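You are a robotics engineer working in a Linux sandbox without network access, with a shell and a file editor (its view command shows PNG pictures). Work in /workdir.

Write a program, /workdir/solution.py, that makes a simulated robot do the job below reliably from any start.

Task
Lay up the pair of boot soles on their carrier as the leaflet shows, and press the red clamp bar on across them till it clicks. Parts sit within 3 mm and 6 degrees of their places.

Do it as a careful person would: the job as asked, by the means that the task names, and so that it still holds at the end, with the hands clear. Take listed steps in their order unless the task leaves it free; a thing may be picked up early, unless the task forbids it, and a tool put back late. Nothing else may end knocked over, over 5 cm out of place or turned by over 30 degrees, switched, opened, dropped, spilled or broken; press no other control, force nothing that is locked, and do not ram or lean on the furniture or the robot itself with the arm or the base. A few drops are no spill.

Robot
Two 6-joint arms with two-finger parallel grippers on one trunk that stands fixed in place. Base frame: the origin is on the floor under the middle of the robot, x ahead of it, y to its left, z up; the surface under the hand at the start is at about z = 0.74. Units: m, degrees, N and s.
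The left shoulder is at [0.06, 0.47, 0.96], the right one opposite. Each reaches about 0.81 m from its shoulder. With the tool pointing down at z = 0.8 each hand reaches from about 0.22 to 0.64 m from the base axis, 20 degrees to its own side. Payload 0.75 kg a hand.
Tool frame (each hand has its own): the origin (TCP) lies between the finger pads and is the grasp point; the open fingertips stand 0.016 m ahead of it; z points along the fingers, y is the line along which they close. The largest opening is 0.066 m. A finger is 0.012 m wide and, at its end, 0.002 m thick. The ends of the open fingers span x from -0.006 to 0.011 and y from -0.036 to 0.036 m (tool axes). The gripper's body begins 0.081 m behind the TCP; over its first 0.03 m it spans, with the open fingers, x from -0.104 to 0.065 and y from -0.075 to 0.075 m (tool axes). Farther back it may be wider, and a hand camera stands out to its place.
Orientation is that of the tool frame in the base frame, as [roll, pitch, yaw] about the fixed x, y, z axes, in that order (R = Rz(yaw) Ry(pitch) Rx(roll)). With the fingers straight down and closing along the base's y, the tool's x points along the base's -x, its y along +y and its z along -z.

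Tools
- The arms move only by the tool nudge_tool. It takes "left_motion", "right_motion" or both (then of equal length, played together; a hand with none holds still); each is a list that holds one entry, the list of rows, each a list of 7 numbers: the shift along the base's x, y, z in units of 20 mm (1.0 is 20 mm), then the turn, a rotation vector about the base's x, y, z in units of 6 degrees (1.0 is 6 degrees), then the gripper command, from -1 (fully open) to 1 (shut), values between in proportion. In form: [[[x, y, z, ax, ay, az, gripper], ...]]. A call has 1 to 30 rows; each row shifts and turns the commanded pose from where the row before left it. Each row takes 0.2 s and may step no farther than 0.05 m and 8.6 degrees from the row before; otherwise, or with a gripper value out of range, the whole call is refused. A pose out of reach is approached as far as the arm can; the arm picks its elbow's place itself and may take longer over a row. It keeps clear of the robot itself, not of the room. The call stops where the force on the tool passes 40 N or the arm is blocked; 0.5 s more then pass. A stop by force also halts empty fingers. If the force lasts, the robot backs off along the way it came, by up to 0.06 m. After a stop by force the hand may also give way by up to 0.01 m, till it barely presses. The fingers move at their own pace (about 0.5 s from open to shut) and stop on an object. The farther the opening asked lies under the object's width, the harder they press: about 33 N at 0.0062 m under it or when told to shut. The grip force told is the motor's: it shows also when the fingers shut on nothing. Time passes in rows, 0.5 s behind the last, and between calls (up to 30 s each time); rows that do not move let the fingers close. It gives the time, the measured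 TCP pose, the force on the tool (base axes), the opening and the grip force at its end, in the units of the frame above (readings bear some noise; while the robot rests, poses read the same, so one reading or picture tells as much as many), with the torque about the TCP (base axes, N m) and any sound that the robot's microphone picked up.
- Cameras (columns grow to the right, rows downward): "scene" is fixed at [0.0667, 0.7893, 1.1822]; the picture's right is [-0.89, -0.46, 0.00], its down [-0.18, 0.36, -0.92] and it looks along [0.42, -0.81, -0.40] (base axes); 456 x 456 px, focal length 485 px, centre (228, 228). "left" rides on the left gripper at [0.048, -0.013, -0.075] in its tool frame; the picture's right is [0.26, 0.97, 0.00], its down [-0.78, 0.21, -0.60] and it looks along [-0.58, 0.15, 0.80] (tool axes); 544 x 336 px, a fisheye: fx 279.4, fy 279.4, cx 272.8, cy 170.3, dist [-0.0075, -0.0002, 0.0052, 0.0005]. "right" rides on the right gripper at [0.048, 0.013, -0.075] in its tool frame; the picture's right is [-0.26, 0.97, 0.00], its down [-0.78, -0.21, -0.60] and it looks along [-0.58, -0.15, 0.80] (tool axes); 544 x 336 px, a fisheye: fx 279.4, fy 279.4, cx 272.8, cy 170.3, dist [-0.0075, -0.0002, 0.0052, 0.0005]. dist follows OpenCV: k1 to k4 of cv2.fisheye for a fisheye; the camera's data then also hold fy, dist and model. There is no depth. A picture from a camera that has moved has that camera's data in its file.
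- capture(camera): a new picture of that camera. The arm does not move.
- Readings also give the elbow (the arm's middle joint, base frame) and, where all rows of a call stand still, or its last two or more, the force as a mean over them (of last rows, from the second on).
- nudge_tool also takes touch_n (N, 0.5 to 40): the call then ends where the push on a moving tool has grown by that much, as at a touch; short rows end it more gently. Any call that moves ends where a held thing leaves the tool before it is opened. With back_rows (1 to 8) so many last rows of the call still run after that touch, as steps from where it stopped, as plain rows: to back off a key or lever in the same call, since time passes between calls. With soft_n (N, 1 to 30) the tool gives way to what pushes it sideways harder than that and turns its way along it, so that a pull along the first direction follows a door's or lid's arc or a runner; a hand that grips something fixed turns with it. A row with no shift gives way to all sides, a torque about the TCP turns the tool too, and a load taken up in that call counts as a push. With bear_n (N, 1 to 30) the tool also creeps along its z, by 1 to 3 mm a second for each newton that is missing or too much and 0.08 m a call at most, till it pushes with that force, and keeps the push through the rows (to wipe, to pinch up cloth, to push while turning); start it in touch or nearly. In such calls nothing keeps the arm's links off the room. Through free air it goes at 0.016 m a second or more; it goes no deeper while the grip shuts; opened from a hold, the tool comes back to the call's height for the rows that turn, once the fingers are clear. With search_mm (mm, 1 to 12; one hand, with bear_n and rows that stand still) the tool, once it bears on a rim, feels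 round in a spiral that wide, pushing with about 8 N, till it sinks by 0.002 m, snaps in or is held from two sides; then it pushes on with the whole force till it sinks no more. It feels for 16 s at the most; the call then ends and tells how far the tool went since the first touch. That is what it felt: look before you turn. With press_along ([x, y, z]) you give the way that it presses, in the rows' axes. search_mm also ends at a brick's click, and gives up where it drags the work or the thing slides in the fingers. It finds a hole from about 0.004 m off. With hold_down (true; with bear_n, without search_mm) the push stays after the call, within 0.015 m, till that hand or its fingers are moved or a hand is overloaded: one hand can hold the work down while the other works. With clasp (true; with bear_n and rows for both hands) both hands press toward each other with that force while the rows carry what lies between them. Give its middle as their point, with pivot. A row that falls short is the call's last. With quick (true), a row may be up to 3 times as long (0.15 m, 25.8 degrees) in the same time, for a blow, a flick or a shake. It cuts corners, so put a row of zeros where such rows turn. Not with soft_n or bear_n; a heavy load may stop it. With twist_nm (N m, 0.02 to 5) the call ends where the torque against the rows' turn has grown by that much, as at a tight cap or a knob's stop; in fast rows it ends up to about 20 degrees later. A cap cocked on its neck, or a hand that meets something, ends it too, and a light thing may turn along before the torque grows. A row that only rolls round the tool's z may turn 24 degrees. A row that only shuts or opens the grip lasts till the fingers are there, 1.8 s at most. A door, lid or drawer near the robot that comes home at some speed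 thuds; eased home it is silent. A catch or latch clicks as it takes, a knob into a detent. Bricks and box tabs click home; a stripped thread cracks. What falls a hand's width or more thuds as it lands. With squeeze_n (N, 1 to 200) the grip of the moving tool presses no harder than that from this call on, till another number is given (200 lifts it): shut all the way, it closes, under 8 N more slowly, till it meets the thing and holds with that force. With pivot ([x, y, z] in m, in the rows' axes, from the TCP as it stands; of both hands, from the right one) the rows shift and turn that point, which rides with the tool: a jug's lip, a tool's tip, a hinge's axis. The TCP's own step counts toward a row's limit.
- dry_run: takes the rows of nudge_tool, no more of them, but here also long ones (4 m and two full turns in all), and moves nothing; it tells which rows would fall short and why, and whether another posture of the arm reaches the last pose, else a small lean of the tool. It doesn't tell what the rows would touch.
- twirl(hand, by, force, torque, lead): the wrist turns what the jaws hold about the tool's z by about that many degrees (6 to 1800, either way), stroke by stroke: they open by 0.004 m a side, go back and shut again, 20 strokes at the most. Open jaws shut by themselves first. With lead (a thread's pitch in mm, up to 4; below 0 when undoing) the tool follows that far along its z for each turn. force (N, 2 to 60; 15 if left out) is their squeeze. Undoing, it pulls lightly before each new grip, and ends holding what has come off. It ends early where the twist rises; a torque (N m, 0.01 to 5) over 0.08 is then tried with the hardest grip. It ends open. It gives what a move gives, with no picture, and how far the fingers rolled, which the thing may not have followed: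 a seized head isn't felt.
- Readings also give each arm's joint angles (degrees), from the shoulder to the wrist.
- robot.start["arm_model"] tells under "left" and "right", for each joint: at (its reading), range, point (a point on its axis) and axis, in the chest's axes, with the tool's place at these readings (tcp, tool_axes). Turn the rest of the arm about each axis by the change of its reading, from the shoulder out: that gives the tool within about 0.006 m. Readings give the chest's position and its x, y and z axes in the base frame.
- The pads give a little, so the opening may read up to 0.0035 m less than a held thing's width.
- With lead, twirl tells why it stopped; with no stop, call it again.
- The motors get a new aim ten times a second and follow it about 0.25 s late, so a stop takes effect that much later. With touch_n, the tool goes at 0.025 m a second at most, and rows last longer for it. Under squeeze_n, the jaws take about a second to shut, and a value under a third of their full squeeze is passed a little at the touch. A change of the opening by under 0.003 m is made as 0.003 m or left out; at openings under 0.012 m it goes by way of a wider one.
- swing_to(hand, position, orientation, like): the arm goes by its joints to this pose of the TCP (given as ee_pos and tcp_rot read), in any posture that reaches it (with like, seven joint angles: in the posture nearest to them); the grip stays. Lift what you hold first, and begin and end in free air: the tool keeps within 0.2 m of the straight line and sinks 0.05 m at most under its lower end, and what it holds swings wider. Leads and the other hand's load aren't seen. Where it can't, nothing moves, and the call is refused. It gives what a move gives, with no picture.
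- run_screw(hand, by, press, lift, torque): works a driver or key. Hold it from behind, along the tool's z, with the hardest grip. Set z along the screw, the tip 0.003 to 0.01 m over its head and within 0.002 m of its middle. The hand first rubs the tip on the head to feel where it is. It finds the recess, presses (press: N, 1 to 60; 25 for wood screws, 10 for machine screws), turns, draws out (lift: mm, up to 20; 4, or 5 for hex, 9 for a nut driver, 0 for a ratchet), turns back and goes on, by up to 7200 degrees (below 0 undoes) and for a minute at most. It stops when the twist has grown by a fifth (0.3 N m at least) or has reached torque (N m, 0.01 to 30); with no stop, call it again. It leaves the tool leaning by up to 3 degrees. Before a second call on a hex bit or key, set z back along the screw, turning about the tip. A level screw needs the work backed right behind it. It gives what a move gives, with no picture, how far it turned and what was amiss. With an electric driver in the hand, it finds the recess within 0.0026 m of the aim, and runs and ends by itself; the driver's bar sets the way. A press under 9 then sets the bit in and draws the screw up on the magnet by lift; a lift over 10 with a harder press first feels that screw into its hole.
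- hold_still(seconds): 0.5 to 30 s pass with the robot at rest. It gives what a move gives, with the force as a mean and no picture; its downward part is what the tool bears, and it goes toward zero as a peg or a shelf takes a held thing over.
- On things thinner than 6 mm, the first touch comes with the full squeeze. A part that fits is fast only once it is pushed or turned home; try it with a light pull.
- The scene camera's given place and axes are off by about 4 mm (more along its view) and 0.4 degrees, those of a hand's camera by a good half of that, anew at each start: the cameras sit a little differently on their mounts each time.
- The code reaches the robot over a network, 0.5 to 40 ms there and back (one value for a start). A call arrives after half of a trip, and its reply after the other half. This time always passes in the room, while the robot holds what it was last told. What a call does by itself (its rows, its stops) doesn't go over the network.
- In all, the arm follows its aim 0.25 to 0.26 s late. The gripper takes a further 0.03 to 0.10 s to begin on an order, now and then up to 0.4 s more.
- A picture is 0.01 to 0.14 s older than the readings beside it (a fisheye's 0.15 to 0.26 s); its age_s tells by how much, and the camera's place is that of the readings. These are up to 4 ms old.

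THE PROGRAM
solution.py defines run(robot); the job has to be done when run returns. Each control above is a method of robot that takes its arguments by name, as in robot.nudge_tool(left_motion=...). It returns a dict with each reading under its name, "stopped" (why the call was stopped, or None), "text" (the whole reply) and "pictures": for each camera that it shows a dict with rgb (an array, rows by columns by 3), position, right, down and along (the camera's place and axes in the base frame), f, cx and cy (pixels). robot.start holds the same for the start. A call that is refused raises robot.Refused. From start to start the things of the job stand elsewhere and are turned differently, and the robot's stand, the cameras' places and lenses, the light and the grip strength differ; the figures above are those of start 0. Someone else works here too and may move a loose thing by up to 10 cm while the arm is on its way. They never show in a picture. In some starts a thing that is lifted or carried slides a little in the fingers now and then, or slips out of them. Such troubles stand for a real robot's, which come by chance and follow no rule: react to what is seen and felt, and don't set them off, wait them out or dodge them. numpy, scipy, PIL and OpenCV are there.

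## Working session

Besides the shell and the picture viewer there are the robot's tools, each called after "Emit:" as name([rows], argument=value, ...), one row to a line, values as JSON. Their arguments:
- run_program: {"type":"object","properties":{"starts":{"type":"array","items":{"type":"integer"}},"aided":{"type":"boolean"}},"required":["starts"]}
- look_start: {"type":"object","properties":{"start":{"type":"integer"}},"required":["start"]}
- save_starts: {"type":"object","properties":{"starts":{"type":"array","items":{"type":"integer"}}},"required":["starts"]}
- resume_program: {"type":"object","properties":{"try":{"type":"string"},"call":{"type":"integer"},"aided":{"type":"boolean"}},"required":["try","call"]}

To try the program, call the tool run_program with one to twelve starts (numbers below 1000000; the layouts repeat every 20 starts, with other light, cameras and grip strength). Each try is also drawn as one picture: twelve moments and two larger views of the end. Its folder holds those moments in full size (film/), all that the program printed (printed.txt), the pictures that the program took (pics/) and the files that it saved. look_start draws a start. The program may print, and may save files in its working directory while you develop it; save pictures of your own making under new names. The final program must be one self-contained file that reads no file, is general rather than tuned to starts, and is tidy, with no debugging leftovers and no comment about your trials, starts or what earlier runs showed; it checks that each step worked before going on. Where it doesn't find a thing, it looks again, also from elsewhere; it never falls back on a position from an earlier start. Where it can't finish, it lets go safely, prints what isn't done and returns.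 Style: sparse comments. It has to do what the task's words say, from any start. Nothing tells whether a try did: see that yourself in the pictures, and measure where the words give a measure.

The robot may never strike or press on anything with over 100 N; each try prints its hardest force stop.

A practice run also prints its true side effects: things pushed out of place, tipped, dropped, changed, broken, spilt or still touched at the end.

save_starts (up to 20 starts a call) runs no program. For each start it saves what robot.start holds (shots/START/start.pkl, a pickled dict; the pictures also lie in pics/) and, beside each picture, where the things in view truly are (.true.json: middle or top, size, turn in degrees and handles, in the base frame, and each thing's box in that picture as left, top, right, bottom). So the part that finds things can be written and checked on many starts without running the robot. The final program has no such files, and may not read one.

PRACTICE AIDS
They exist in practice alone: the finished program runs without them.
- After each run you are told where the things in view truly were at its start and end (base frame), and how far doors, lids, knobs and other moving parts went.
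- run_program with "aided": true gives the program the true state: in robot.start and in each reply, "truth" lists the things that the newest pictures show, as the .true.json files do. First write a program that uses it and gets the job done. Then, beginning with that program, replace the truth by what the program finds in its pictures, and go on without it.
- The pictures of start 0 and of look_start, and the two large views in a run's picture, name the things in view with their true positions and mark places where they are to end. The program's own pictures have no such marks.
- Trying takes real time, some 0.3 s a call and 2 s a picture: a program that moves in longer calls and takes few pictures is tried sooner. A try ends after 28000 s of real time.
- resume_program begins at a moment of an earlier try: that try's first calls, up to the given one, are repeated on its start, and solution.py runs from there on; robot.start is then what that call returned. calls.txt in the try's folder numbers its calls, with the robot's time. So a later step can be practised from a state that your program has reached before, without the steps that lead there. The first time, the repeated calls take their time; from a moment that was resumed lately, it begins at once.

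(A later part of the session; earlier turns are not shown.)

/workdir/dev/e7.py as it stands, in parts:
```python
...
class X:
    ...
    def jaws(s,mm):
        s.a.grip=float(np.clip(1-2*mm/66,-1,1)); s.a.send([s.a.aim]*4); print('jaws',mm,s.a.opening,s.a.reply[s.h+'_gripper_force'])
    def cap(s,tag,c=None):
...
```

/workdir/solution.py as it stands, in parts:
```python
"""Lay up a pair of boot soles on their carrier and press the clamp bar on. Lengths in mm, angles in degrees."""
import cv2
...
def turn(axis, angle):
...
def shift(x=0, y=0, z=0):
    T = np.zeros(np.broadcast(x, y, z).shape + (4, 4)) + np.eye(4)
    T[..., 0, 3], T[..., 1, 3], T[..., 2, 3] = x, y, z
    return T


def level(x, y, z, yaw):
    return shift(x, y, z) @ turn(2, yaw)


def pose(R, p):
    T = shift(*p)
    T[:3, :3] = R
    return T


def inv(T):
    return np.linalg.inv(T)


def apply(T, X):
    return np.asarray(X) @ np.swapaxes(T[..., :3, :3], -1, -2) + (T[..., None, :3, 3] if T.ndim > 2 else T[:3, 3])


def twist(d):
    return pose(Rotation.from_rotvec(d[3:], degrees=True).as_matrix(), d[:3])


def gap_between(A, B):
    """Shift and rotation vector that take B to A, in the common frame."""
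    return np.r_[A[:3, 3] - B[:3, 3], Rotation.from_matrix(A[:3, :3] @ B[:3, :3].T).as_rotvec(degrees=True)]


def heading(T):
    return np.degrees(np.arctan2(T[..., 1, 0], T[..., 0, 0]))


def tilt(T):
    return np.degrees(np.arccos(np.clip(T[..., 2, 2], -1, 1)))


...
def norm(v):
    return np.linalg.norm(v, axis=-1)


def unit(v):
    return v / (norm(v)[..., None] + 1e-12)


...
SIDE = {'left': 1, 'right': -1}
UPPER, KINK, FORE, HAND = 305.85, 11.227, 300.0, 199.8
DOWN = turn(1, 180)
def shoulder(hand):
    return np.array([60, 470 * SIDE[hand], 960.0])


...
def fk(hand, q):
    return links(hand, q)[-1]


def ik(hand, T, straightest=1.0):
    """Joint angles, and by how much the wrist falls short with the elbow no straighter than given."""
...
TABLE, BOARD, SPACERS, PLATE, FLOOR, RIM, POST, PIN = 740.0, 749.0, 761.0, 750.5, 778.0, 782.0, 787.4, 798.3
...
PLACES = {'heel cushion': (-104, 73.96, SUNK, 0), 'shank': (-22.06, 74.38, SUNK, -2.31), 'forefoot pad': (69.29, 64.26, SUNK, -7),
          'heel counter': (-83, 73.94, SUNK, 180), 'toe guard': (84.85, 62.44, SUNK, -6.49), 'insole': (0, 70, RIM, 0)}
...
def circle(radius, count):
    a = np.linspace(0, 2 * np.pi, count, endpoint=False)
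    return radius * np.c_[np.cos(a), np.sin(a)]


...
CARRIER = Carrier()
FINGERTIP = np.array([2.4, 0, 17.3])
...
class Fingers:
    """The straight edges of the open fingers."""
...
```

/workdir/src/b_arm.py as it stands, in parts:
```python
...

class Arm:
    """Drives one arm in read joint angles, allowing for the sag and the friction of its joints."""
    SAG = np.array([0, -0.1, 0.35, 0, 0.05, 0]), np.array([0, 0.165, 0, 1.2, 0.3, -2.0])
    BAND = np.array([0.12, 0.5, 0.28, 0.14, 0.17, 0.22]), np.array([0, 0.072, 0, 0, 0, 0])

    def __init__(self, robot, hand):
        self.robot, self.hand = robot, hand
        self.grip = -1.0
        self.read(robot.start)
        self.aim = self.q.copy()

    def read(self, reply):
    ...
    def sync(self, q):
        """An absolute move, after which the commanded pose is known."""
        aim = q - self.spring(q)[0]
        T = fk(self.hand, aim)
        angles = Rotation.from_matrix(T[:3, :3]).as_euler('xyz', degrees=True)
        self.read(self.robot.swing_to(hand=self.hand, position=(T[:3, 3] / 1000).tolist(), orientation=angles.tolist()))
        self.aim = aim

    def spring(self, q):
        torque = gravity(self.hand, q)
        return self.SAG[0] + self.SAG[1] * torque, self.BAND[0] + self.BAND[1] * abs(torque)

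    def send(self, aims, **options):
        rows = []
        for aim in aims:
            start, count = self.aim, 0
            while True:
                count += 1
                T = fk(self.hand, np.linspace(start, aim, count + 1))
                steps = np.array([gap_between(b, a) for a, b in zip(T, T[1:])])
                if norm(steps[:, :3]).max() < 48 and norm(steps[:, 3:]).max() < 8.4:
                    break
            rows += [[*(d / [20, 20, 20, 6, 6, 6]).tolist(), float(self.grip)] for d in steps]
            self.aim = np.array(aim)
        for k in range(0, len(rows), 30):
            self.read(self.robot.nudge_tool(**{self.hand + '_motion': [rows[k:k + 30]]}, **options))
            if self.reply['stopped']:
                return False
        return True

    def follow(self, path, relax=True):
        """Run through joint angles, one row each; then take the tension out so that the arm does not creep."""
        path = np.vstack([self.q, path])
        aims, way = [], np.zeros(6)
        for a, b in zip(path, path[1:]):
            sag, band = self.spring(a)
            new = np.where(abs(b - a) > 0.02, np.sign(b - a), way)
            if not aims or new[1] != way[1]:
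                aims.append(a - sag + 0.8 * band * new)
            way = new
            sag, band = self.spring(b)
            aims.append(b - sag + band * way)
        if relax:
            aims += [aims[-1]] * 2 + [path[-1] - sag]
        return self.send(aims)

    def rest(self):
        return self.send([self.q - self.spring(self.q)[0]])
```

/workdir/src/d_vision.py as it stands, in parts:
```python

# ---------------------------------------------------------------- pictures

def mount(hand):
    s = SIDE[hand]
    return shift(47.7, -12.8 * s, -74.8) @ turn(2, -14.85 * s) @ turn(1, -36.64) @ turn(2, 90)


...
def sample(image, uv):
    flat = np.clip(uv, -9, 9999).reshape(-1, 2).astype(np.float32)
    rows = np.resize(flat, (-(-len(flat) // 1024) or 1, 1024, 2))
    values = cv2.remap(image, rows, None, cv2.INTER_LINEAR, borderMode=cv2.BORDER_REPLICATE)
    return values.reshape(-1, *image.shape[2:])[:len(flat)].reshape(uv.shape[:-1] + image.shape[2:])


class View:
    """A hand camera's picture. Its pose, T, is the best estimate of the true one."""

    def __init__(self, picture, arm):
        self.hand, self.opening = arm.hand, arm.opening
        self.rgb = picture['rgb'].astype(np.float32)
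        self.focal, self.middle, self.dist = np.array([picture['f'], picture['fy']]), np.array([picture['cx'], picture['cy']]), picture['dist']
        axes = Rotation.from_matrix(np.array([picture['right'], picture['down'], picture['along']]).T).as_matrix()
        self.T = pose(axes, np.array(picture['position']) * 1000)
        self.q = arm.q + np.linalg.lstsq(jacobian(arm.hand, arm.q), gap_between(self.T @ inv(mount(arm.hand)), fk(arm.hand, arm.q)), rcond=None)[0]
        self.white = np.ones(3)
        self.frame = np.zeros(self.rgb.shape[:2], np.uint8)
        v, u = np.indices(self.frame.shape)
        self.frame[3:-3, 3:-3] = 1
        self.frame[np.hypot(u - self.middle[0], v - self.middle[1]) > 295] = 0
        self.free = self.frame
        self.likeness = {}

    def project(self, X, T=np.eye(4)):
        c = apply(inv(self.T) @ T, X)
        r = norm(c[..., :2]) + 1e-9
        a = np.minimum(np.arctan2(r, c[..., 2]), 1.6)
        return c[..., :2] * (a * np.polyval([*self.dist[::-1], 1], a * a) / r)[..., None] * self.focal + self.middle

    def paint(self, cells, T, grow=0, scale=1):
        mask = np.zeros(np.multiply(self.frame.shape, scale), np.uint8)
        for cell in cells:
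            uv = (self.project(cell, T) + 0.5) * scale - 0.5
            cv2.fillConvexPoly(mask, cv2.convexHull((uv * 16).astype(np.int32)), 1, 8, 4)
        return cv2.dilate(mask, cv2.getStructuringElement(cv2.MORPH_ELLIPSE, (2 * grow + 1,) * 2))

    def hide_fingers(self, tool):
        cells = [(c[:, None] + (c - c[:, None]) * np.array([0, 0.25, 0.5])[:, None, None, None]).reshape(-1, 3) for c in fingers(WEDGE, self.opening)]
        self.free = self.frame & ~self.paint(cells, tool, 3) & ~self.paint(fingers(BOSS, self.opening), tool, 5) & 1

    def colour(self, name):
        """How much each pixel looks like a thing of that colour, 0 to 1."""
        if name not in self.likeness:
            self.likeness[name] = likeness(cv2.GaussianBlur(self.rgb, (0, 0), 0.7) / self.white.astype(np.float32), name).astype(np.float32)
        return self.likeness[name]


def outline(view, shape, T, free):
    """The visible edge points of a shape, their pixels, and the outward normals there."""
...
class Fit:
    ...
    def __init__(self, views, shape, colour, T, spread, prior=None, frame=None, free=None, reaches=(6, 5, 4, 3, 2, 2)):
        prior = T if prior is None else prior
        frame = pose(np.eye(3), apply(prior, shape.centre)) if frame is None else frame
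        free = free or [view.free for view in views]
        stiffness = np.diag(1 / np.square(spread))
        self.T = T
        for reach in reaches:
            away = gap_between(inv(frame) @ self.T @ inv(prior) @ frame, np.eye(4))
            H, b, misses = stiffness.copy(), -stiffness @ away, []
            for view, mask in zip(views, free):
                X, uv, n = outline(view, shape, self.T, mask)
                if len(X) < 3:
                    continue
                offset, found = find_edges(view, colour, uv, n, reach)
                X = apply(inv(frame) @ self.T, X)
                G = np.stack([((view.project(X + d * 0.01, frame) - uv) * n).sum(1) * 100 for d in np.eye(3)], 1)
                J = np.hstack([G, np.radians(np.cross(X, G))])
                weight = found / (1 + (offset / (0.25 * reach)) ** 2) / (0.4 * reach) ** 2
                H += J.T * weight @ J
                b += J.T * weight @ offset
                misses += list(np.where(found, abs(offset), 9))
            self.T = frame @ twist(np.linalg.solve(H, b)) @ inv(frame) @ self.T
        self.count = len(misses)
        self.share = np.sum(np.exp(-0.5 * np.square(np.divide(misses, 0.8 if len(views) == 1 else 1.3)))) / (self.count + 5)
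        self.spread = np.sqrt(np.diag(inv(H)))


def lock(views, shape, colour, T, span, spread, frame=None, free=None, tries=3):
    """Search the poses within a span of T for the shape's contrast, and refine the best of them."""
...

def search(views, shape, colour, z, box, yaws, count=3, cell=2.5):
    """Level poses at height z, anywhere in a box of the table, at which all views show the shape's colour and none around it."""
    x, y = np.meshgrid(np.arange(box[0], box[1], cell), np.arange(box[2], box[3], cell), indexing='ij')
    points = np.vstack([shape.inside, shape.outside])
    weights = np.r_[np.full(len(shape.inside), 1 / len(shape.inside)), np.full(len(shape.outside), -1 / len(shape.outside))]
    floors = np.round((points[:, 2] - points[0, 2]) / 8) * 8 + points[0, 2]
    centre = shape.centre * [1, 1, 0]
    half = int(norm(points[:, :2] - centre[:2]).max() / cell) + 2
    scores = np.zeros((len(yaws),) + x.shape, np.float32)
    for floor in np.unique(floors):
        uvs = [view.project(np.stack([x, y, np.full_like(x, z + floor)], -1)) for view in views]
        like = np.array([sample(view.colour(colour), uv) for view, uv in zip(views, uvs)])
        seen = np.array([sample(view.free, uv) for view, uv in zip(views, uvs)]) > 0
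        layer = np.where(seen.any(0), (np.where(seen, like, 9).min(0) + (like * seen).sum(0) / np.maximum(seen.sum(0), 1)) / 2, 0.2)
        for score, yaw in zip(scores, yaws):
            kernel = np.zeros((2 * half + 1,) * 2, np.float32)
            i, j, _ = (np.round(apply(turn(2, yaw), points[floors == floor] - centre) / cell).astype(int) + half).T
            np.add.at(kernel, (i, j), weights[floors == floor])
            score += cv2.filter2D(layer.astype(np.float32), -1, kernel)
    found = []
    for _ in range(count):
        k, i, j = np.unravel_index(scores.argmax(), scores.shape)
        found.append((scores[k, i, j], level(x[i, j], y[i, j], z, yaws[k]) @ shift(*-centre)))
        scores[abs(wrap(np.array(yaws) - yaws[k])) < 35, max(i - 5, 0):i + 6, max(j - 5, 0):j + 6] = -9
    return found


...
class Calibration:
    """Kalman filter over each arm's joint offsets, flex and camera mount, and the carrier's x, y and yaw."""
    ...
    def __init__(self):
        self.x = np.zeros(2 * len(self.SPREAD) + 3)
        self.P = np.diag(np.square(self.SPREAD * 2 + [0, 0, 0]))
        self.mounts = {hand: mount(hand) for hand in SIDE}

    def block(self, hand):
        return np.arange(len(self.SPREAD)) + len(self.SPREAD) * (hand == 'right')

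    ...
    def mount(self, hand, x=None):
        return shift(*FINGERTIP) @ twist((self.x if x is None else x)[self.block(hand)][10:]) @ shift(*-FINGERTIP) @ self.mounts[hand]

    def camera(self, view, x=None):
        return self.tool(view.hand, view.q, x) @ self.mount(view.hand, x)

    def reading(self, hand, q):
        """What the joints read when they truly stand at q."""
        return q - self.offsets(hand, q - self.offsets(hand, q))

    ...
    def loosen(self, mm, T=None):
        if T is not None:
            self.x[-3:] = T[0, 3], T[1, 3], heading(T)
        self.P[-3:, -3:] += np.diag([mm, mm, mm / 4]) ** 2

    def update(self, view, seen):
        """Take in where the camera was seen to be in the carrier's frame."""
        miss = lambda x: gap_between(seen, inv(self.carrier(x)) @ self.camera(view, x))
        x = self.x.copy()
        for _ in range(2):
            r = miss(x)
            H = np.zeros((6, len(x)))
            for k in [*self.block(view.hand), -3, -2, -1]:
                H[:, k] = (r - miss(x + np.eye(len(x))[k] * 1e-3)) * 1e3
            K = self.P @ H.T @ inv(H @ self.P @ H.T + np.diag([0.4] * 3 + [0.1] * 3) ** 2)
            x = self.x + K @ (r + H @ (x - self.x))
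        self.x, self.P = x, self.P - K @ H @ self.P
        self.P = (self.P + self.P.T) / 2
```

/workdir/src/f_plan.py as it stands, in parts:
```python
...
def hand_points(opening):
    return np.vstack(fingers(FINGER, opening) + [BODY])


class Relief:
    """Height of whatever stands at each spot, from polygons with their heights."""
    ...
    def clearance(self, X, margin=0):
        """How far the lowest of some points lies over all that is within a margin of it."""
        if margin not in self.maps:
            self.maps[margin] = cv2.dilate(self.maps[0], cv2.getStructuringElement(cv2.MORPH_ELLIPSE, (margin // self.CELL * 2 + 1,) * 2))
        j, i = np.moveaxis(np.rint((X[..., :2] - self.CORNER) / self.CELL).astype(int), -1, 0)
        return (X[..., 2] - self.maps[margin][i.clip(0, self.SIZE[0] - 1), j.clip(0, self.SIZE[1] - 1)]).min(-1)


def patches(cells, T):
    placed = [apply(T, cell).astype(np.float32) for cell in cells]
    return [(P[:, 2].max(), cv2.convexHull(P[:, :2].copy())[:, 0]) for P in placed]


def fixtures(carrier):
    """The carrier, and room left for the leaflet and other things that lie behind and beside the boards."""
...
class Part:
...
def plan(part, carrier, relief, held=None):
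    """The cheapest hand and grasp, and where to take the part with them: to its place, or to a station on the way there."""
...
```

```bash
cd /workdir && python3 - <<'E'
s=open('src/b_arm.py').read()
s=s.replace("class Arm:",'''class Trouble(Exception):
    pass


class Arm:''')
a=s.index("        for k in range(0, len(rows), 30):"); b=s.index("    def follow")
s=s[:a]+'''        for k in range(0, len(rows), 30):
            self.nudge(rows[k:k + 30], **options)
            if self.reply['stopped']:
                self.astray = True
                raise Trouble(f"the {self.hand} arm stopped: {self.reply['stopped']}")

    def nudge(self, rows, **options):
        self.read(self.robot.nudge_tool(**{self.hand + '_motion': [rows]}, **options))

'''+s[b:]
s=s.replace("        return self.send(aims)","        self.send(aims)")
a=s.index("    def rest(self):")
s=s[:a]+'''    def rest(self):
        self.send([self.q - self.spring(self.q)[0]])

    def set_grip(self, opening):
        self.grip = float(np.clip(1 - opening / 33, -1, 1))

    def jaws(self, opening):
        self.set_grip(opening)
        self.send([self.aim] * 2)
'''
s=s.replace("        self.aim = aim\n","        self.aim, self.astray = aim, False\n").replace("self.aim = self.q.copy()","self.aim, self.astray = self.q.copy(), True")
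open('src/b_arm.py','w').write(s)

s=open('src/d_vision.py').read()
s=s.replace("        self.spread = np.sqrt(np.diag(inv(H)))","        self.covariance = inv(H)")
a=s.index("    def update(self, view, seen):")
s=s[:a]+'''    def update(self, view, fit):
        """Take in a fit of the carrier in a view."""
        seen, middle = inv(view.T) @ fit.T, shift(*CARRIER.centre)
        miss = lambda x: gap_between(self.camera(view, x) @ seen @ middle, self.carrier(x) @ middle)
        noise = 4 * fit.covariance + np.diag([0.4] * 3 + [0.1] * 3) ** 2
        x = self.x.copy()
        for _ in range(2):
            r = miss(x)
            H = np.zeros((6, len(x)))
            for k in [*self.block(view.hand), -3, -2, -1]:
                H[:, k] = (r - miss(x + np.eye(len(x))[k] * 1e-3)) * 1e3
            K = self.P @ H.T @ inv(H @ self.P @ H.T + noise)
            x = self.x + K @ (r + H @ (x - self.x))
        self.x, self.P = x, self.P - K @ H @ self.P
        self.P = (self.P + self.P.T) / 2
        view.T = self.camera(view)
        view.carrier = view.T @ seen
'''
s=s.replace("def __init__(self, picture, arm):","def __init__(self, picture, arm, white):").replace("self.white = np.ones(3)","self.white, self.carrier = white, None")
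s=s.replace('''    def colour(self, name):''','''    def without(self, parts):
        """The pixels that show neither the fingers nor any of these parts."""
        mask = self.free
        for part in parts:
            mask = mask & ~self.paint(part.shape.cells, part.pose, 4) & 1
        return mask

    def colour(self, name):''')
s=s.replace("def search(views, shape, colour, z, box, yaws, count=3, cell=2.5):","def search(views, free, shape, colour, z, box, yaws, count=2, cell=2.5):")
s=s.replace("seen = np.array([sample(view.free, uv) for view, uv in zip(views, uvs)]) > 0","seen = np.array([sample(mask, uv) for mask, uv in zip(free, uvs)]) > 0")
open('src/d_vision.py','w').write(s)
E
cat > src/g_job.py <<'E'


# ---------------------------------------------------------------- looking and moving


def gaze(hand, target, distance, spin):
    """Joint angles that point the hand's camera at a target from above."""
    away, eye = target - shoulder(hand), mount(hand)[:3, 3]
    for lean in range(0, 50, 10):
        R = (turn(2, np.degrees(np.arctan2(away[1], away[0]))) @ turn(1, -lean) @ turn(2, spin * SIDE[hand]) @ DOWN)[:3, :3]
        q, short = ik(hand, pose(R, target - R @ (eye + distance * unit(FINGERTIP - eye))), 25)
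        if short < 15:
            break
    return q


def shows(view, shape, colour, T, free):
    """How much of a shape's place has its colour; not a number if too little of that place is in view."""
    uv = view.project(shape.inside, T)
    seen = sample(free, uv) > 0
    return sample(view.colour(colour), uv[seen]).mean() if seen.mean() > 0.3 else np.nan


class Bench:
    """Both arms, and what is known of the carrier and the parts."""

    def __init__(self, robot):
        self.robot = robot
        self.arms = {hand: Arm(robot, hand) for hand in SIDE}
        self.cal = Calibration()
        self.white = {hand: np.ones(3) for hand in SIDE}
        self.parts = [Part(kind, side) for kind in PLACES for side in (1, -1)] + [Part('clamp bar', 0)]
        self.held = self.holder = self.grasp = None

    def known(self, but=None):
        for part in self.parts:
            if part.seated:
                part.pose = self.cal.carrier() @ part.place
        return [part for part in self.parts if part.pose is not None and part is not but]

    def relief(self, but=None):
        ground = BOARD if but is None or but.pose is None or but is self.held else np.clip(but.pose[2, 3] + 3, TABLE, BOARD)
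        return Relief(fixtures(self.cal.carrier()) + [p for part in self.known(but) for p in patches(part.shape.cells, part.pose)], ground)

    def tool(self, hand):
        return self.cal.tool(hand, self.arms[hand].q)

    def run_through(self, hand, poses):
        path = np.unwrap(np.vstack([self.arms[hand].q, ik(hand, np.array(poses), 6)[0]]), period=360, axis=0)[1:]
        path[:, 5] = path[:, 5].clip(-172, 172)
        self.arms[hand].follow([self.cal.reading(hand, q) for q in path])

    def line(self, hand, *corners):
        """Straight from pose to pose, in short rows."""
        poses = [self.tool(hand) @ shift(*FINGERTIP)]
        for corner in corners:
            start = poses[-1]
            d = gap_between(corner @ shift(*FINGERTIP), start)
            for s in np.linspace(0, 1, int(norm(d[:3]) / 9 + norm(d[3:]) / 3) + 3)[1:]:
                s = s * (2 - s)
                poses.append(pose(twist(d * s)[:3, :3] @ start[:3, :3], start[:3, 3] + d[:3] * s))
        self.run_through(hand, np.array(poses[1:]) @ shift(*-FINGERTIP))

    def travel(self, hand, goal, room=14):
        """Straight up, across no higher than need be, and straight down to the goal's joint angles."""
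        arm = self.arms[hand]
        start = ik(hand, self.tool(hand))[0]
        start += 360 * np.round((arm.q - start) / 360)
        count = int(max(abs(goal - start).max() / 4.5, norm((fk(hand, goal) - fk(hand, start))[:3, 3]) / 16)) + 4
        s = np.linspace(0, 1, count)[:, None]
        s = s * s * (3 - 2 * s)
        T = fk(hand, start + (goal - start) * s)
        points = hand_points(max(arm.opening, 33 * (1 - arm.grip)))
        if self.holder == hand:
            points = np.vstack([points, apply(inv(self.grasp), self.held.shape.points)])
            up = T[:, :3, :3] @ self.grasp[2, :3]
            upright = Rotation.from_rotvec(np.cross(up, unit(up[0] + (up[-1] - up[0]) * s))).as_matrix()
            T = T @ shift(z=-HAND)
            T[:, :3, :3] = upright @ T[:, :3, :3]
            T = T @ shift(z=HAND)
        rise = np.maximum(room - self.relief(self.held).clearance(apply(T, points), 10), 0)
        rise = (rise - 4 * np.maximum(abs(np.arange(count) - np.arange(count)[:, None]) - 1, 0)).max(1).clip(0)
        steps = lambda height: height * (1 - np.cos(np.linspace(0, np.pi, int(height / 11) + 3)[1:-1])) / 2 if height > 1 else np.zeros(0)
        down = np.r_[steps(rise[-1])[::-1], 0] if rise[-1] > 0 else np.zeros(0)
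        self.run_through(hand, [*shift(z=steps(rise[0])) @ T[0], *shift(z=rise) @ T, *shift(z=down) @ T[-1]])

    def picture(self, hand):
        view = View(self.robot.capture(camera=hand)['pictures'][hand], self.arms[hand], self.white[hand])
        view.T = self.cal.camera(view)
        view.hide_fingers(self.cal.tool(hand, view.q))
        return view

    def look(self, hand):
        """A picture, which also updates the pose of the held part and of the carrier."""
        view = self.picture(hand)
        if self.holder == hand:
            self.check_hold(view)
        free, carrier = view.without(self.known()), self.cal.carrier()
        if len(outline(view, CARRIER, carrier, free)[0]) > 120:
            fit = lock([view], CARRIER, 'light', carrier, [8, 8, 0, 0, 0, 2], [10, 10, 4, 2, 2, 3], free=[free])
            note('carrier', view, fit, CARRIER, free, gap_between(fit.T @ shift(*CARRIER.centre), carrier @ shift(*CARRIER.centre)))  #dbg
            if fit.share > 0.6:
                self.cal.update(view, fit)
        if self.holder == hand:
            self.held.pose = self.cal.tool(hand, view.q) @ inv(self.grasp)
        return view

    def check_hold(self, view):
        part, tool = self.held, self.cal.tool(view.hand, view.q)
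        frame, loose = tool @ shift(*FINGERTIP), 3 if part.width < 5 else 1.5
        for span in ([2, 0, 2, 0, 4, 0], [10, 2, 10, 4, 12, 4]):
            fit = lock([view], part.shape, part.colour, tool @ inv(self.grasp), span, [4, 0.7, 4, loose, 8, loose], frame)
            note('held', view, fit, part.shape, view.free, gap_between(inv(frame) @ fit.T @ self.grasp @ shift(*FINGERTIP), np.eye(4)))  #dbg
            if fit.share > 0.6:
                break
        if fit.share < 0.45:
            raise Trouble(f'the {part.name} is not in the hand')
        part.pose, self.grasp = fit.T, inv(fit.T) @ tool

    def view_of(self, hand, x, y, distance, spin):
        """Look at a spot given in the carrier's frame."""
        self.travel(hand, gaze(hand, apply(self.cal.carrier(), [x, y, 770]), distance, spin), 40)
        return self.look(hand)

    def park(self, hand):
        self.arms[hand].set_grip(66)
        self.travel(hand, gaze(hand, apply(self.cal.carrier(), [0, 330 * SIDE[hand], 770]), 330, 90), 25)

    # ------------------------------------------------------------ finding things

    def find_carrier(self, hand):
        for x, y, spin in ((500, 30, 140), (450, 100, 0), (560, -20, -120), (480, 60, 70)):
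            q = gaze(hand, np.array([x, y * SIDE[hand], 770]), 330, spin)
            self.travel(hand, q, 40)
            view = self.picture(hand)
            if not self.cal.mounted[hand]:
                view.T = mount(hand)
                fit = lock([view], Fingers(view.opening), 'dark', np.eye(4), [4, 4, 4, 0, 0, 0], [3, 3, 3, 0.01, 0.01, 0.01], free=[view.frame])
                note('fingers', view, fit, Fingers(view.opening), view.frame, fit.T[:3, 3])  #dbg
                if fit.share < 0.5:
                    continue
                self.cal.mounts[hand], self.cal.mounted[hand] = inv(fit.T) @ mount(hand), True
                view.T = self.cal.camera(view)
                view.hide_fingers(self.cal.tool(hand, view.q))
            for _, T in search([view], [view.free], CARRIER, 'light', 0, (300, 750, -250, 250), np.arange(-21, 22, 3)):
                fit = lock([view], CARRIER, 'light', T, [4, 4, 0, 6, 6, 0], [20, 20, 20, 5, 5, 5], tries=6)
                note('found carrier', view, fit, CARRIER, view.free, fit.T[:3, 3])  #dbg
                if fit.share > 0.6:
                    if not any(self.cal.x):
                        self.cal.loosen(40, fit.T)
                    self.cal.update(view, fit)
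                    sole = sample(view.rgb, view.project(CARRIER.inside, view.carrier))
                    sole = sole[(sole.mean(1) > np.percentile(sole.mean(1), 30)) & (sole.max(1) < 250) | (sole.mean(1) == np.sort(sole.mean(1))[len(sole) // 2])]
                    self.white[hand] = np.median(sole / sole.mean(1)[:, None], 0)
                    return
        raise Trouble('the carrier is not to be seen')

    def refine(self, part, views, T, span):
        free = [view.without(self.known(part)) for view in views]
        rocks = part.width < 5 or part.kind == 'clamp bar'
        fit = lock(views, part.shape, part.colour, T, [span, span, 0, 8 * rocks, 8 * rocks, 4], [10, 10, 4] + [10 if rocks else 2] * 2 + [10], free=free)
        seen = [shows(view, part.shape, part.colour, fit.T, mask) for view, mask in zip(views, free)]
        fit.worth = fit.share * min(np.nan_to_num(np.fmax.reduce(seen)) * 2, 1) * min(fit.count / 40, 1)
        note(part.name, views[-1], fit, part.shape, free[-1], np.r_[gap_between(fit.T @ shift(*part.shape.centre), T @ shift(*part.shape.centre)), fit.worth])  #dbg
        return fit

    def spot(self, part, views, area, heights):
        """The best fit of a part anywhere in an area of the table."""
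        free = [view.without(self.known(part)) for view in views]
        yaws = [0] if len(part.turns) > 2 else np.arange(0, 360 / len(part.turns), 10)
        found = sorted((hit for z in heights for hit in search(views, free, part.shape, part.colour, z, area, yaws)), key=lambda hit: -hit[0])
        fits = [self.refine(part, views, T, 4) for score, T in found[:3] if score > max(0.2, 0.75 * found[0][0])]
        return max(fits, key=lambda fit: fit.worth, default=None)

    def survey(self, hand):
        side = SIDE[hand]
        self.find_carrier(hand)
        for x, y, distance, spin in ((-40, 60, 230, 0), (30, 50, 220, -80), (40, 60, 200, 110)):
            self.view_of(hand, x, y * side, distance, spin)
        views = [self.view_of(hand, x, y * side, 325, spin) for x, y, spin in ((-70, 260, -100), (0, 330, 0), (60, 280, 100))]
        x, y = self.cal.carrier()[:2, 3]
        area = (x - 260, x + 260, *sorted([y + 140 * side, y + 560 * side]))
        for part in self.parts:
            if part.pose is None and (part.side == side or part.kind in ('insole', 'clamp bar')):
                fit = self.spot(part, views, area, [SPACERS if part.kind == 'insole' else BOARD])
                if fit and fit.worth > 0.65:
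                    part.pose = fit.T
        self.park(hand)
E
cat > src/h_lay.py <<'E'


# ---------------------------------------------------------------- the job


class Job(Bench):
    def pick(self, part):
        for _ in range(4):
            cost, hand, grasp, _, _ = plan(part, self.cal.carrier(), self.relief(part))
            note('plan', None, None, None, None, (part.name, hand, round(cost, 1), round(np.degrees(np.arctan2(grasp[2, 0], -grasp[2, 2])))))  #dbg
            if np.isinf(cost):
                raise Trouble(f'no way to take the {part.name}')
            self.use(hand)
            arm, before = self.arms[hand], part.pose
            arm.set_grip(66)
            self.travel(hand, ik(hand, shift(z=45) @ before @ grasp)[0])
            fit = self.refine(part, [self.look(hand)], before, 8)
            if fit.worth < 0.5:
                self.find(part)
                continue
            part.pose = fit.T
            if norm(gap_between(fit.T @ grasp, before @ grasp)[:3]) < 12 or len(part.turns) > 2:
                break
        else:
            raise Trouble(f'the {part.name} does not keep still')
        T = part.pose
        if tilt(T) < 4 or part.width > 5 and part.kind != 'clamp bar':
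            T = level(*apply(T, part.shape.centre), heading(before if len(part.turns) > 2 else T)) @ shift(*-part.shape.centre)
        arm.jaws(part.opening)
        self.line(hand, T @ shift(z=part.shape.centre[2] * 2 + 12 - apply(grasp, FINGERTIP)[2]) @ grasp, T @ grasp)
        note('at', None, None, None, None, gap_between(self.tool(hand) @ shift(*FINGERTIP), T @ grasp @ shift(*FINGERTIP)))  #dbg
        off = gap_between(inv(grasp) @ inv(T) @ self.tool(hand), np.eye(4))
        arm.jaws(0)
        note('shut', None, None, None, None, (arm.opening, arm.reply[hand + '_gripper_force']))  #dbg
        self.held, self.holder, self.grasp = part, hand, grasp @ shift(off[0], 0, off[2])
        if not part.width - 8 < arm.opening < part.width + 6:
            raise Trouble(f'the fingers missed the {part.name}')
        self.line(hand, shift(z=25) @ self.tool(hand))
        self.look(hand)

    def use(self, hand):
        if self.busy not in (None, hand):
            self.park(self.busy)
        self.busy = hand

    def lower(self, part, goal, final):
        """Set the held part down at a pose in the carrier's frame. A part that lands on the brink of its seat is lifted and tried anew."""
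        hand, middle = self.holder, shift(*part.shape.centre[:2])
        depth, sink = (part.depth, 1) if final and part.depth else (0, -0.5)
        tool = lambda carrier, z, aim=(0, 0, 0): carrier @ goal @ middle @ level(*aim[:2], z, aim[2]) @ inv(middle) @ self.grasp
        X = apply(self.cal.carrier() @ goal, part.shape.points)
        hover = max(depth + 10, 6 - self.relief(part).clearance(X, 6))
        self.travel(hand, ik(hand, tool(self.cal.carrier(), hover))[0])
        aim = np.zeros(3)
        for attempt in range(12):
            view = self.look(hand)
            carrier = self.cal.carrier() if view.carrier is None else view.carrier
            now = inv(carrier @ goal) @ part.pose
            if len(part.turns) > 2:
                goal = goal @ turn(2, heading(now))
            self.line(hand, tool(carrier, max(now[2, 3] - 3, depth + 4), aim), tool(carrier, sink, aim))
            self.cal.loosen(0.5)
            view = self.look(hand)
            now = inv((carrier if view.carrier is None else view.carrier) @ goal) @ part.pose
            miss = np.r_[(inv(middle) @ now @ middle)[:2, 3], heading(now)]
            foot = apply(now, part.shape.foot)
            note('poke', None, None, None, None, np.r_[miss, foot[:, 2].min(), foot[:, 2].max(), self.arms[hand].force[2]])  #dbg
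            if not final or foot[:, 2].max() < max(depth - 2, 3) and norm((foot - part.shape.foot)[:, :2]).max() < (2.2 if depth else 1.5):
                return
            wish = 0.7 * circle(1, 5)[attempt % 5] * (attempt > 2) * bool(depth)
            aim = aim + 0.7 * (np.r_[wish, 0] - miss.clip(-2, 2))
            self.line(hand, shift(z=depth + 8 - foot[:, 2].min()) @ self.tool(hand))
        raise Trouble(f'the {part.name} does not go in')

    def let_go(self):
        hand, part = self.holder, self.held
        self.arms[hand].rest()
        self.arms[hand].jaws(part.opening)
        self.held = self.holder = None
        self.line(hand, shift(z=45) @ self.tool(hand))
        return hand

    def put(self, part):
        carrier = self.cal.carrier()
        cost, _, _, goal, final = plan(part, carrier, self.relief(part), (self.holder, self.grasp))
        note('put', None, None, None, None, (round(cost, 1), final))  #dbg
        if np.isinf(cost):
            raise Trouble(f'no way to put the {part.name} down')
        goal = inv(carrier) @ goal
        self.lower(part, goal, final)
        hand = self.let_go()
        self.arms[hand].jaws(66)
        part.pose = self.cal.carrier() @ goal
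        view = self.look(hand)
        carrier = self.cal.carrier() if view.carrier is None else view.carrier
        fit = self.refine(part, [view], carrier @ goal, 2)
        part.pose, part.seated = fit.T, final

    def find(self, part):
        raise Trouble(f'the {part.name} is lost')

    def lay(self, part):
        for _ in range(4):
            self.pick(part)
            self.put(part)
            if part.seated:
                return

    def work(self):
        self.busy = None
        for hand, side in SIDE.items():
            self.arms[hand].sync(ik(hand, shift(360, 420 * side, 1000) @ DOWN)[0])
        for hand in SIDE:
            self.survey(hand)
        for part in self.parts[:12]:
            self.lay(part)
        self.park(self.busy)


def run(robot):
    Job(robot).work()
E
sed -i 's/        self.mounts = {hand: mount(hand) for hand in SIDE}/        self.mounts, self.mounted = {hand: mount(hand) for hand in SIDE}, dict.fromkeys(SIDE, False)/' src/d_vision.py
cat > dev/rec.py <<'E'


import pickle, traceback
np.set_printoptions(precision=2,suppress=True,linewidth=200)
LOG=[]; NOTES=[]; CLOCK=[0,0]
def note(what,view,fit,shape,free,data):
    NOTES.append('%d t%.0f %s %s %s'%(CLOCK[1],CLOCK[0],what,'' if fit is None else 'sh%.2f n%d'%(fit.share,fit.count),data if not isinstance(data,tuple) else ' '.join(map(str,data))))
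class Recorder:
    def __init__(s,robot): s.robot=robot; s.start=robot.start; s.Refused=robot.Refused; LOG.append(('start',{},{k:v for k,v in robot.start.items() if k!='pictures'}))
    def __getattr__(s,name):
        def call(**kw):
            CLOCK[1]+=1
            try: r=getattr(s.robot,name)(**kw)
            except s.robot.Refused as e: LOG.append((name,kw,str(e))); NOTES.append('refused '+str(e)); raise
            CLOCK[0]=r.get('clock',CLOCK[0]); c=dict(r)
            c['pictures']={k:{a:b for a,b in p.items() if a!='rgb'} for k,p in r.get('pictures',{}).items()}
            if r.get('stopped') or 'sound' in r.get('text','').lower() or 'click' in r.get('text','').lower(): NOTES.append('%d TEXT %s'%(CLOCK[1],[l for l in r['text'].split('\n') if not l.startswith(('left_','right_','chest','clock'))]))
            LOG.append((name,kw,c)); return r
        return call
_run=run
def run(robot):
    try: _run(Recorder(robot))
    except Exception: NOTES.append(traceback.format_exc()); print(NOTES[-1][-200:])
    pickle.dump(LOG,open('log.pkl','wb')); open('notes.txt','w').write('\n'.join(NOTES)+'\n')
E
cat > build.sh <<'E'
#!/bin/bash
cd /workdir
if [ "$1" = final ]; then cat src/[a-y]_*.py | grep -v '#dbg$' > solution.py; else cat src/[a-y]_*.py dev/rec.py $2 > solution.py; fi
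python3 -c "import ast;ast.parse(open('solution.py').read())"
E
chmod +x build.sh; ./build.sh dev; python3 -m pyflakes solution.py 2>/dev/null | head
```

```text
(no output)
```

Emit:
run_program(starts=[0], aided=true)

```text
start 0: the program ran to its end; ended at 524 s after 257 calls; force stops 0; side effects: sole pad left is still touched; picture: runs/015_start0/film.png
truly, at the start (base frame, m): sole carrier middle [0.488, 0.0, 0.769], turned -90.0 degrees; heel counter middle [0.35, 0.213, 0.775], turned 71.0 degrees; toe guard middle [0.613, 0.208, 0.766], turned -90.0 degrees; heel cushion middle [0.442, 0.195, 0.754], turned -113.0 degrees; nylon shank middle [0.478, 0.278, 0.754], turned -90.0 degrees; forefoot pad middle [0.533, 0.2, 0.754], turned -90.0 degrees; left insole middle [0.48, -0.39, 0.763], turned -87.0 degrees; heel counter middle [0.334, -0.235, 0.775], turned -85.0 degrees; toe guard middle [0.617, -0.225, 0.766], turned -69.0 degrees; heel cushion middle [0.438, -0.243, 0.754], turned 78.0 degrees; nylon shank middle [0.392, -0.327, 0.754], turned -104.0 degrees; forefoot pad middle [0.515, -0.208, 0.754], turned -87.0 degrees; right insole middle [0.487, 0.379, 0.763], turned -90.0 degrees; clamp bar middle [0.485, -0.462, 0.756], turned -177.0 degrees; sole parts board middle [0.477, -0.32, 0.75], turned -87.0 degrees; sole parts board middle [0.488, 0.29, 0.75], turned -90.0 degrees
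truly, at the end (base frame, m): sole carrier middle [0.488, 0.0, 0.769], turned -90.0 degrees; heel counter middle [0.35, 0.213, 0.775], turned 71.0 degrees; toe guard middle [0.613, 0.208, 0.766], turned -90.0 degrees; heel cushion middle [0.384, 0.074, 0.777], turned -113.0 degrees; nylon shank middle [0.419, 0.194, 0.754], turned 121.0 degrees; forefoot pad middle [0.532, 0.199, 0.754], turned -91.0 degrees; left insole middle [0.48, -0.39, 0.763], turned -87.0 degrees; heel counter middle [0.334, -0.235, 0.775], turned -85.0 degrees; toe guard middle [0.617, -0.225, 0.766], turned -69.0 degrees; heel cushion middle [0.416, -0.192, 0.754], turned 79.0 degrees; nylon shank middle [0.466, -0.074, 0.777], turned 93.0 degrees; forefoot pad middle [0.515, -0.208, 0.754], turned -87.0 degrees; right insole middle [0.488, 0.379, 0.763], turned -90.0 degrees; clamp bar middle [0.485, -0.462, 0.756], turned -177.0 degrees; sole parts board middle [0.488, 0.29, 0.75], turned -90.0 degrees; sole parts board middle [0.477, -0.32, 0.75], turned -87.0 degrees

    self.pick(part)
    ~~~~~~~~~^^^^^^
  File "solution.py", line 1052, in pick
    raise Trouble(f'the fingers missed the {part.name}')
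<run_path>.Trouble: the fingers missed the left forefoot pad
```

```bash
cd /workdir && grep -v ' carrier sh' runs/015_start0/notes.txt | cut -c1-150 | head -120
```

```text
5 t13 fingers sh0.84 n108 [ 1.33 -1.15  0.08]
22 t69 left heel cushion sh0.90 n140 [ 0.81 -0.7  -0.08  2.03  0.6   0.05  0.9 ]
22 t69 left shank sh0.84 n316 [ 1.06  0.36 -0.22  0.97  0.35  0.14  0.84]
22 t69 left forefoot pad sh0.93 n231 [ 1.7  -0.2  -0.2   0.94  0.46  0.53  0.93]
22 t69 left forefoot pad sh0.76 n229 [-0.12 -1.18  0.45 -1.49  1.17 10.31  0.76]
22 t69 left heel counter sh0.89 n272 [ 1.07  2.53  1.73  0.19 -0.04  1.72  0.89]
22 t69 left toe guard sh0.90 n329 [-0.23 -0.99 -0.25 -0.32 -0.2   1.02  0.9 ]
22 t69 left toe guard sh0.70 n327 [ 5.25  4.19 -2.23 -4.67  1.5  14.37  0.7 ]
22 t69 left insole sh0.57 n404 [-0.52  2.22 -1.02  0.34 -2.46 -2.65  0.57]
22 t69 left insole sh0.62 n417 [ 4.07  5.55  3.4  -3.05  1.11 -2.7   0.62]
22 t69 right insole sh0.97 n409 [ 0.11 -0.46  0.96 -2.61 -0.05  0.5   0.97]
26 t84 fingers sh0.90 n108 [1.62 2.59 0.49]
43 t139 right heel cushion sh0.90 n173 [ 0.95 -0.8  -0.01 -1.68  0.39 -0.05  0.9 ]
43 t139 right shank sh0.94 n207 [-1.58  1.46 -0.49  4.82 -0.23 -3.12  0.94]
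43 t139 right forefoot pad sh0.92 n233 [-0.03 -0.43  0.25 -1.47  1.47  4.06  0.92]
43 t139 right forefoot pad sh0.76 n233 [ 0.46  0.56  1.03  0.2   2.98 -5.55  0.76]
43 t139 right heel counter sh0.85 n256 [ 1.21  0.27  2.68  0.48 -1.46 -4.23  0.85]
43 t139 right toe guard sh0.90 n332 [ 1.58  1.63 -0.   -0.19 -0.16  1.61  0.9 ]
43 t139 left insole sh0.94 n377 [-0.14 -0.17  1.55  2.43 -0.19  3.96  0.94]
43 t139 left insole sh0.94 n377 [-15.11  -0.17   1.57   2.44  -0.19   3.96   0.94]
43 t139 clamp bar sh0.94 n222 [ 0.28  0.18  9.57 37.69  1.2   4.3   0.94]
43 t139 clamp bar sh0.86 n231 [-6.4   1.09  9.72 37.78  0.98  4.67  0.86]
44 t144 plan  left heel cushion left 0.2 10
46 t150 left heel cushion sh0.84 n60 [ 2.52  3.37 -2.73  0.03 -0.05 -0.08  0.84]
48 t154 at  [ 0.55 -0.52 -0.67  0.07 -0.03  0.03]
49 t156 shut  35.0 33.0
51 t158 held sh0.75 n43 [-0.94  0.39 -0.95 -0.32 -2.61 -0.12]
51 t158 put  3.2 False
53 t162 held sh0.71 n43 [-0.27 -0.04  0.46 -0.15 -2.74 -0.03]
55 t164 held sh0.75 n42 [-0.32 -0.07  0.42  0.6  -3.54  0.22]
55 t164 poke  [ 0.67 -0.19 -0.02 -3.05 -0.74 -0.3 ]
60 t170 left heel cushion sh0.83 n60 [ 0.04  0.25 -3.77 -0.25  0.05  0.01  0.83]
60 t170 plan  left heel cushion left 0.2 10
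62 t173 left heel cushion sh0.81 n60 [ 0.12 -0.14  0.9   0.38  0.16 -0.02  0.81]
64 t177 at  [-0.27  0.07  0.04 -0.01 -0.05 -0.17]
65 t178 shut  35.0 33.0
67 t180 held sh0.71 n42 [-0.66  0.41 -0.21 -0.27 -5.11 -0.14]
67 t180 put  0.1 True
69 t185 held sh0.81 n43 [ 0.1  -0.   -0.2  -0.21  0.2  -0.05]
71 t187 held sh0.74 n42 [ 0.16 -0.15 -0.03  0.   -1.66  0.02]
71 t187 poke  [0.33 0.06 0.12 1.51 2.51 3.  ]
76 t193 left heel cushion sh0.80 n60 [-0.81 -0.39  0.56  0.35 -0.2  -0.02  0.8 ]
76 t193 plan  right heel cushion right 0.2 10
79 t204 right heel cushion sh0.78 n60 [ 1.81 -0.77 -4.91  0.06 -0.57  0.43  0.78]
81 t208 at  [ 0.03  0.76 -0.95  0.03 -0.01  0.16]
82 t210 shut  35.0 32.6
84 t212 held sh0.78 n44 [ 0.27 -0.26 -0.45 -0.77 -7.12 -0.21]
84 t212 put  3.2 False
86 t217 held sh0.80 n44 [ 0.16  0.02 -0.21 -0.88  0.35 -0.28]
88 t219 held sh0.80 n44 [-0.25 -0.09  0.37 -0.58 -2.14 -0.19]
88 t219 poke  [-0.66  0.61  0.11 -2.69 -1.38 -0.4 ]
93 t225 right heel cushion sh0.86 n60 [-1.42  0.81 -3.53  0.32 -0.43  0.15  0.86]
93 t225 plan  right heel cushion right 0.2 10
95 t228 right heel cushion sh0.81 n60 [ 0.71  0.34 -0.03 -0.76 -0.56 -0.21  0.81]
97 t232 at  [ 0.51  0.06 -0.78  0.19 -0.14  0.1 ]
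98 t234 shut  35.3 32.7
100 t236 held sh0.77 n44 [-0.17 -0.2   0.39 -0.6  -7.62 -0.17]
100 t236 put  3.2 False
102 t241 held sh0.80 n44 [-0.05 -0.08 -0.03 -1.01  0.25 -0.32]
104 t243 held sh0.80 n44 [-0.15 -0.09  0.33 -0.66 -1.71 -0.22]
104 t243 poke  [-0.55  0.32  0.24 -2.11 -1.13  1.5 ]
109 t249 right heel cushion sh0.85 n60 [-1.41 -0.02 -3.49  0.42 -0.75  0.    0.85]
109 t249 plan  right heel cushion right 0.2 10
111 t252 right heel cushion sh0.81 n60 [ 0.52  0.51 -0.12 -0.58 -0.68 -0.31  0.81]
113 t256 at  [-0.53  0.01 -1.71  0.09  0.18  0.26]
114 t258 shut  35.0 32.7
116 t260 held sh0.75 n42 [-0.71 -0.17  0.65 -0.25 -8.64 -0.11]
116 t260 put  3.2 False
118 t265 held sh0.77 n42 [-0.05 -0.05 -0.03 -0.68 -0.74 -0.23]
120 t267 held sh0.80 n42 [-0.12 -0.07  0.18 -0.59 -0.47 -0.2 ]
120 t267 poke  [-1.34  0.72  0.14 -1.69 -1.27  0.8 ]
125 t272 right heel cushion sh0.86 n60 [-2.34  0.49 -3.95  0.26  0.19  0.    0.86]
125 t272 plan  right heel cushion right 0.2 10
127 t276 right heel cushion sh0.81 n60 [ 1.    0.5   0.5  -0.65 -0.12  0.04  0.81]
129 t280 at  [ 0.16  0.04 -1.38  0.05 -0.06  0.05]
130 t281 shut  35.0 33.3
132 t283 held sh0.77 n44 [-0.8  -0.24  0.79 -0.78 -7.9  -0.21]
132 t283 put  3.2 False
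134 t288 held sh0.79 n44 [-0.03  0.    0.03 -0.41 -1.21 -0.14]
136 t290 held sh0.80 n44 [-0.09 -0.07  0.13 -0.41  0.22 -0.13]
136 t290 poke  [-0.47  1.3  -0.01 -1.07 -0.69 -0.5 ]
141 t296 right heel cushion sh0.88 n60 [-1.15  1.82 -4.05  0.67  0.04  0.01  0.88]
141 t296 plan  left shank left 0.2 10
146 t316 left shank sh0.89 n110 [ 1.83  2.28 -1.27  0.73  0.78  0.62  0.89]
148 t320 at  [-0.42 -0.23 -0.46 -0.07  0.03  0.19]
149 t321 shut  16.7 33.2
151 t323 held sh0.85 n67 [ 1.17  0.28 -1.58  0.1  -0.3   0.21]
151 t323 put  3.2 False
155 t338 held sh0.87 n67 [ 0.35 -0.16  1.   -0.46 -2.53  0.3 ]
157 t341 held sh0.86 n67 [ 0.02 -0.04 -0.07 -0.48  0.02 -0.05]
157 t341 poke  [0.65 1.24 0.03 0.63 0.88 2.8 ]
162 t346 left shank sh0.79 n110 [ 1.2  -1.74 -1.72  0.55 -1.95  0.39  0.79]
162 t346 plan  left shank left 0.2 10
164 t349 left shank sh0.76 n110 [ 0.03  0.32 -0.4   1.94  0.23 -0.09  0.76]
166 t353 at  [-0.29  0.54 -1.91  0.18  0.12 -0.11]
167 t354 shut  16.7 33.2
169 t356 held sh0.86 n69 [ 0.05  0.06 -1.36 -0.25 -2.69  0.02]
169 t356 put  3.2 False
171 t361 held sh0.87 n69 [-0.    0.01  0.02 -0.37 -0.02 -0.01]
173 t363 held sh0.85 n69 [ 0.05  0.02  0.06 -0.13 -0.44  0.08]
173 t363 poke  [-0.02  1.47  0.05  0.4   1.01  3.2 ]
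178 t369 left shank sh0.78 n110 [ 1.26 -1.26 -1.34  2.26 -0.11  0.31  0.78]
178 t369 plan  left shank left 0.2 10
180 t372 left shank sh0.80 n110 [ 0.2   0.22 -0.45  0.47 -1.43 -0.14  0.8 ]
182 t376 at  [-0.42 -0.89 -2.4   0.07  0.12 -0.18]
183 t377 shut  16.7 33.5
185 t379 held sh0.84 n72 [ 0.24  0.06 -0.95 -0.34 -2.28 -0.13]
185 t379 put  3.2 False
187 t384 held sh0.87 n71 [ 0.09  0.    0.12  0.16 -0.66  0.18]
189 t386 held sh0.85 n71 [-0.05 -0.01  0.06 -0.15 -0.28  0.1 ]
189 t386 poke  [-0.05  1.18  0.02  0.54  0.99  2.7 ]
194 t392 left shank sh0.79 n110 [ 1.86 -1.69 -1.85  0.6  -1.54  0.35  0.79]
194 t392 plan  left shank left 0.2 10
196 t395 left shank sh0.84 n110 [-0.21  0.04 -0.43  0.52 -1.47 -0.2   0.84]
198 t399 at  [-0.6  -0.78 -1.56 -0.03  0.02 -0.27]
199 t400 shut  17.0 32.6
201 t402 held sh0.85 n74 [ 0.01  0.07 -1.37 -0.28 -2.37 -0.17]
201 t402 put  3.2 False
203 t407 held sh0.87 n73 [-0.46  0.01  2.22 -0.57 -0.02  0.72]
205 t410 held sh0.87 n72 [ 0.01 -0.04  0.03 -0.32 -0.22  0.02]
```

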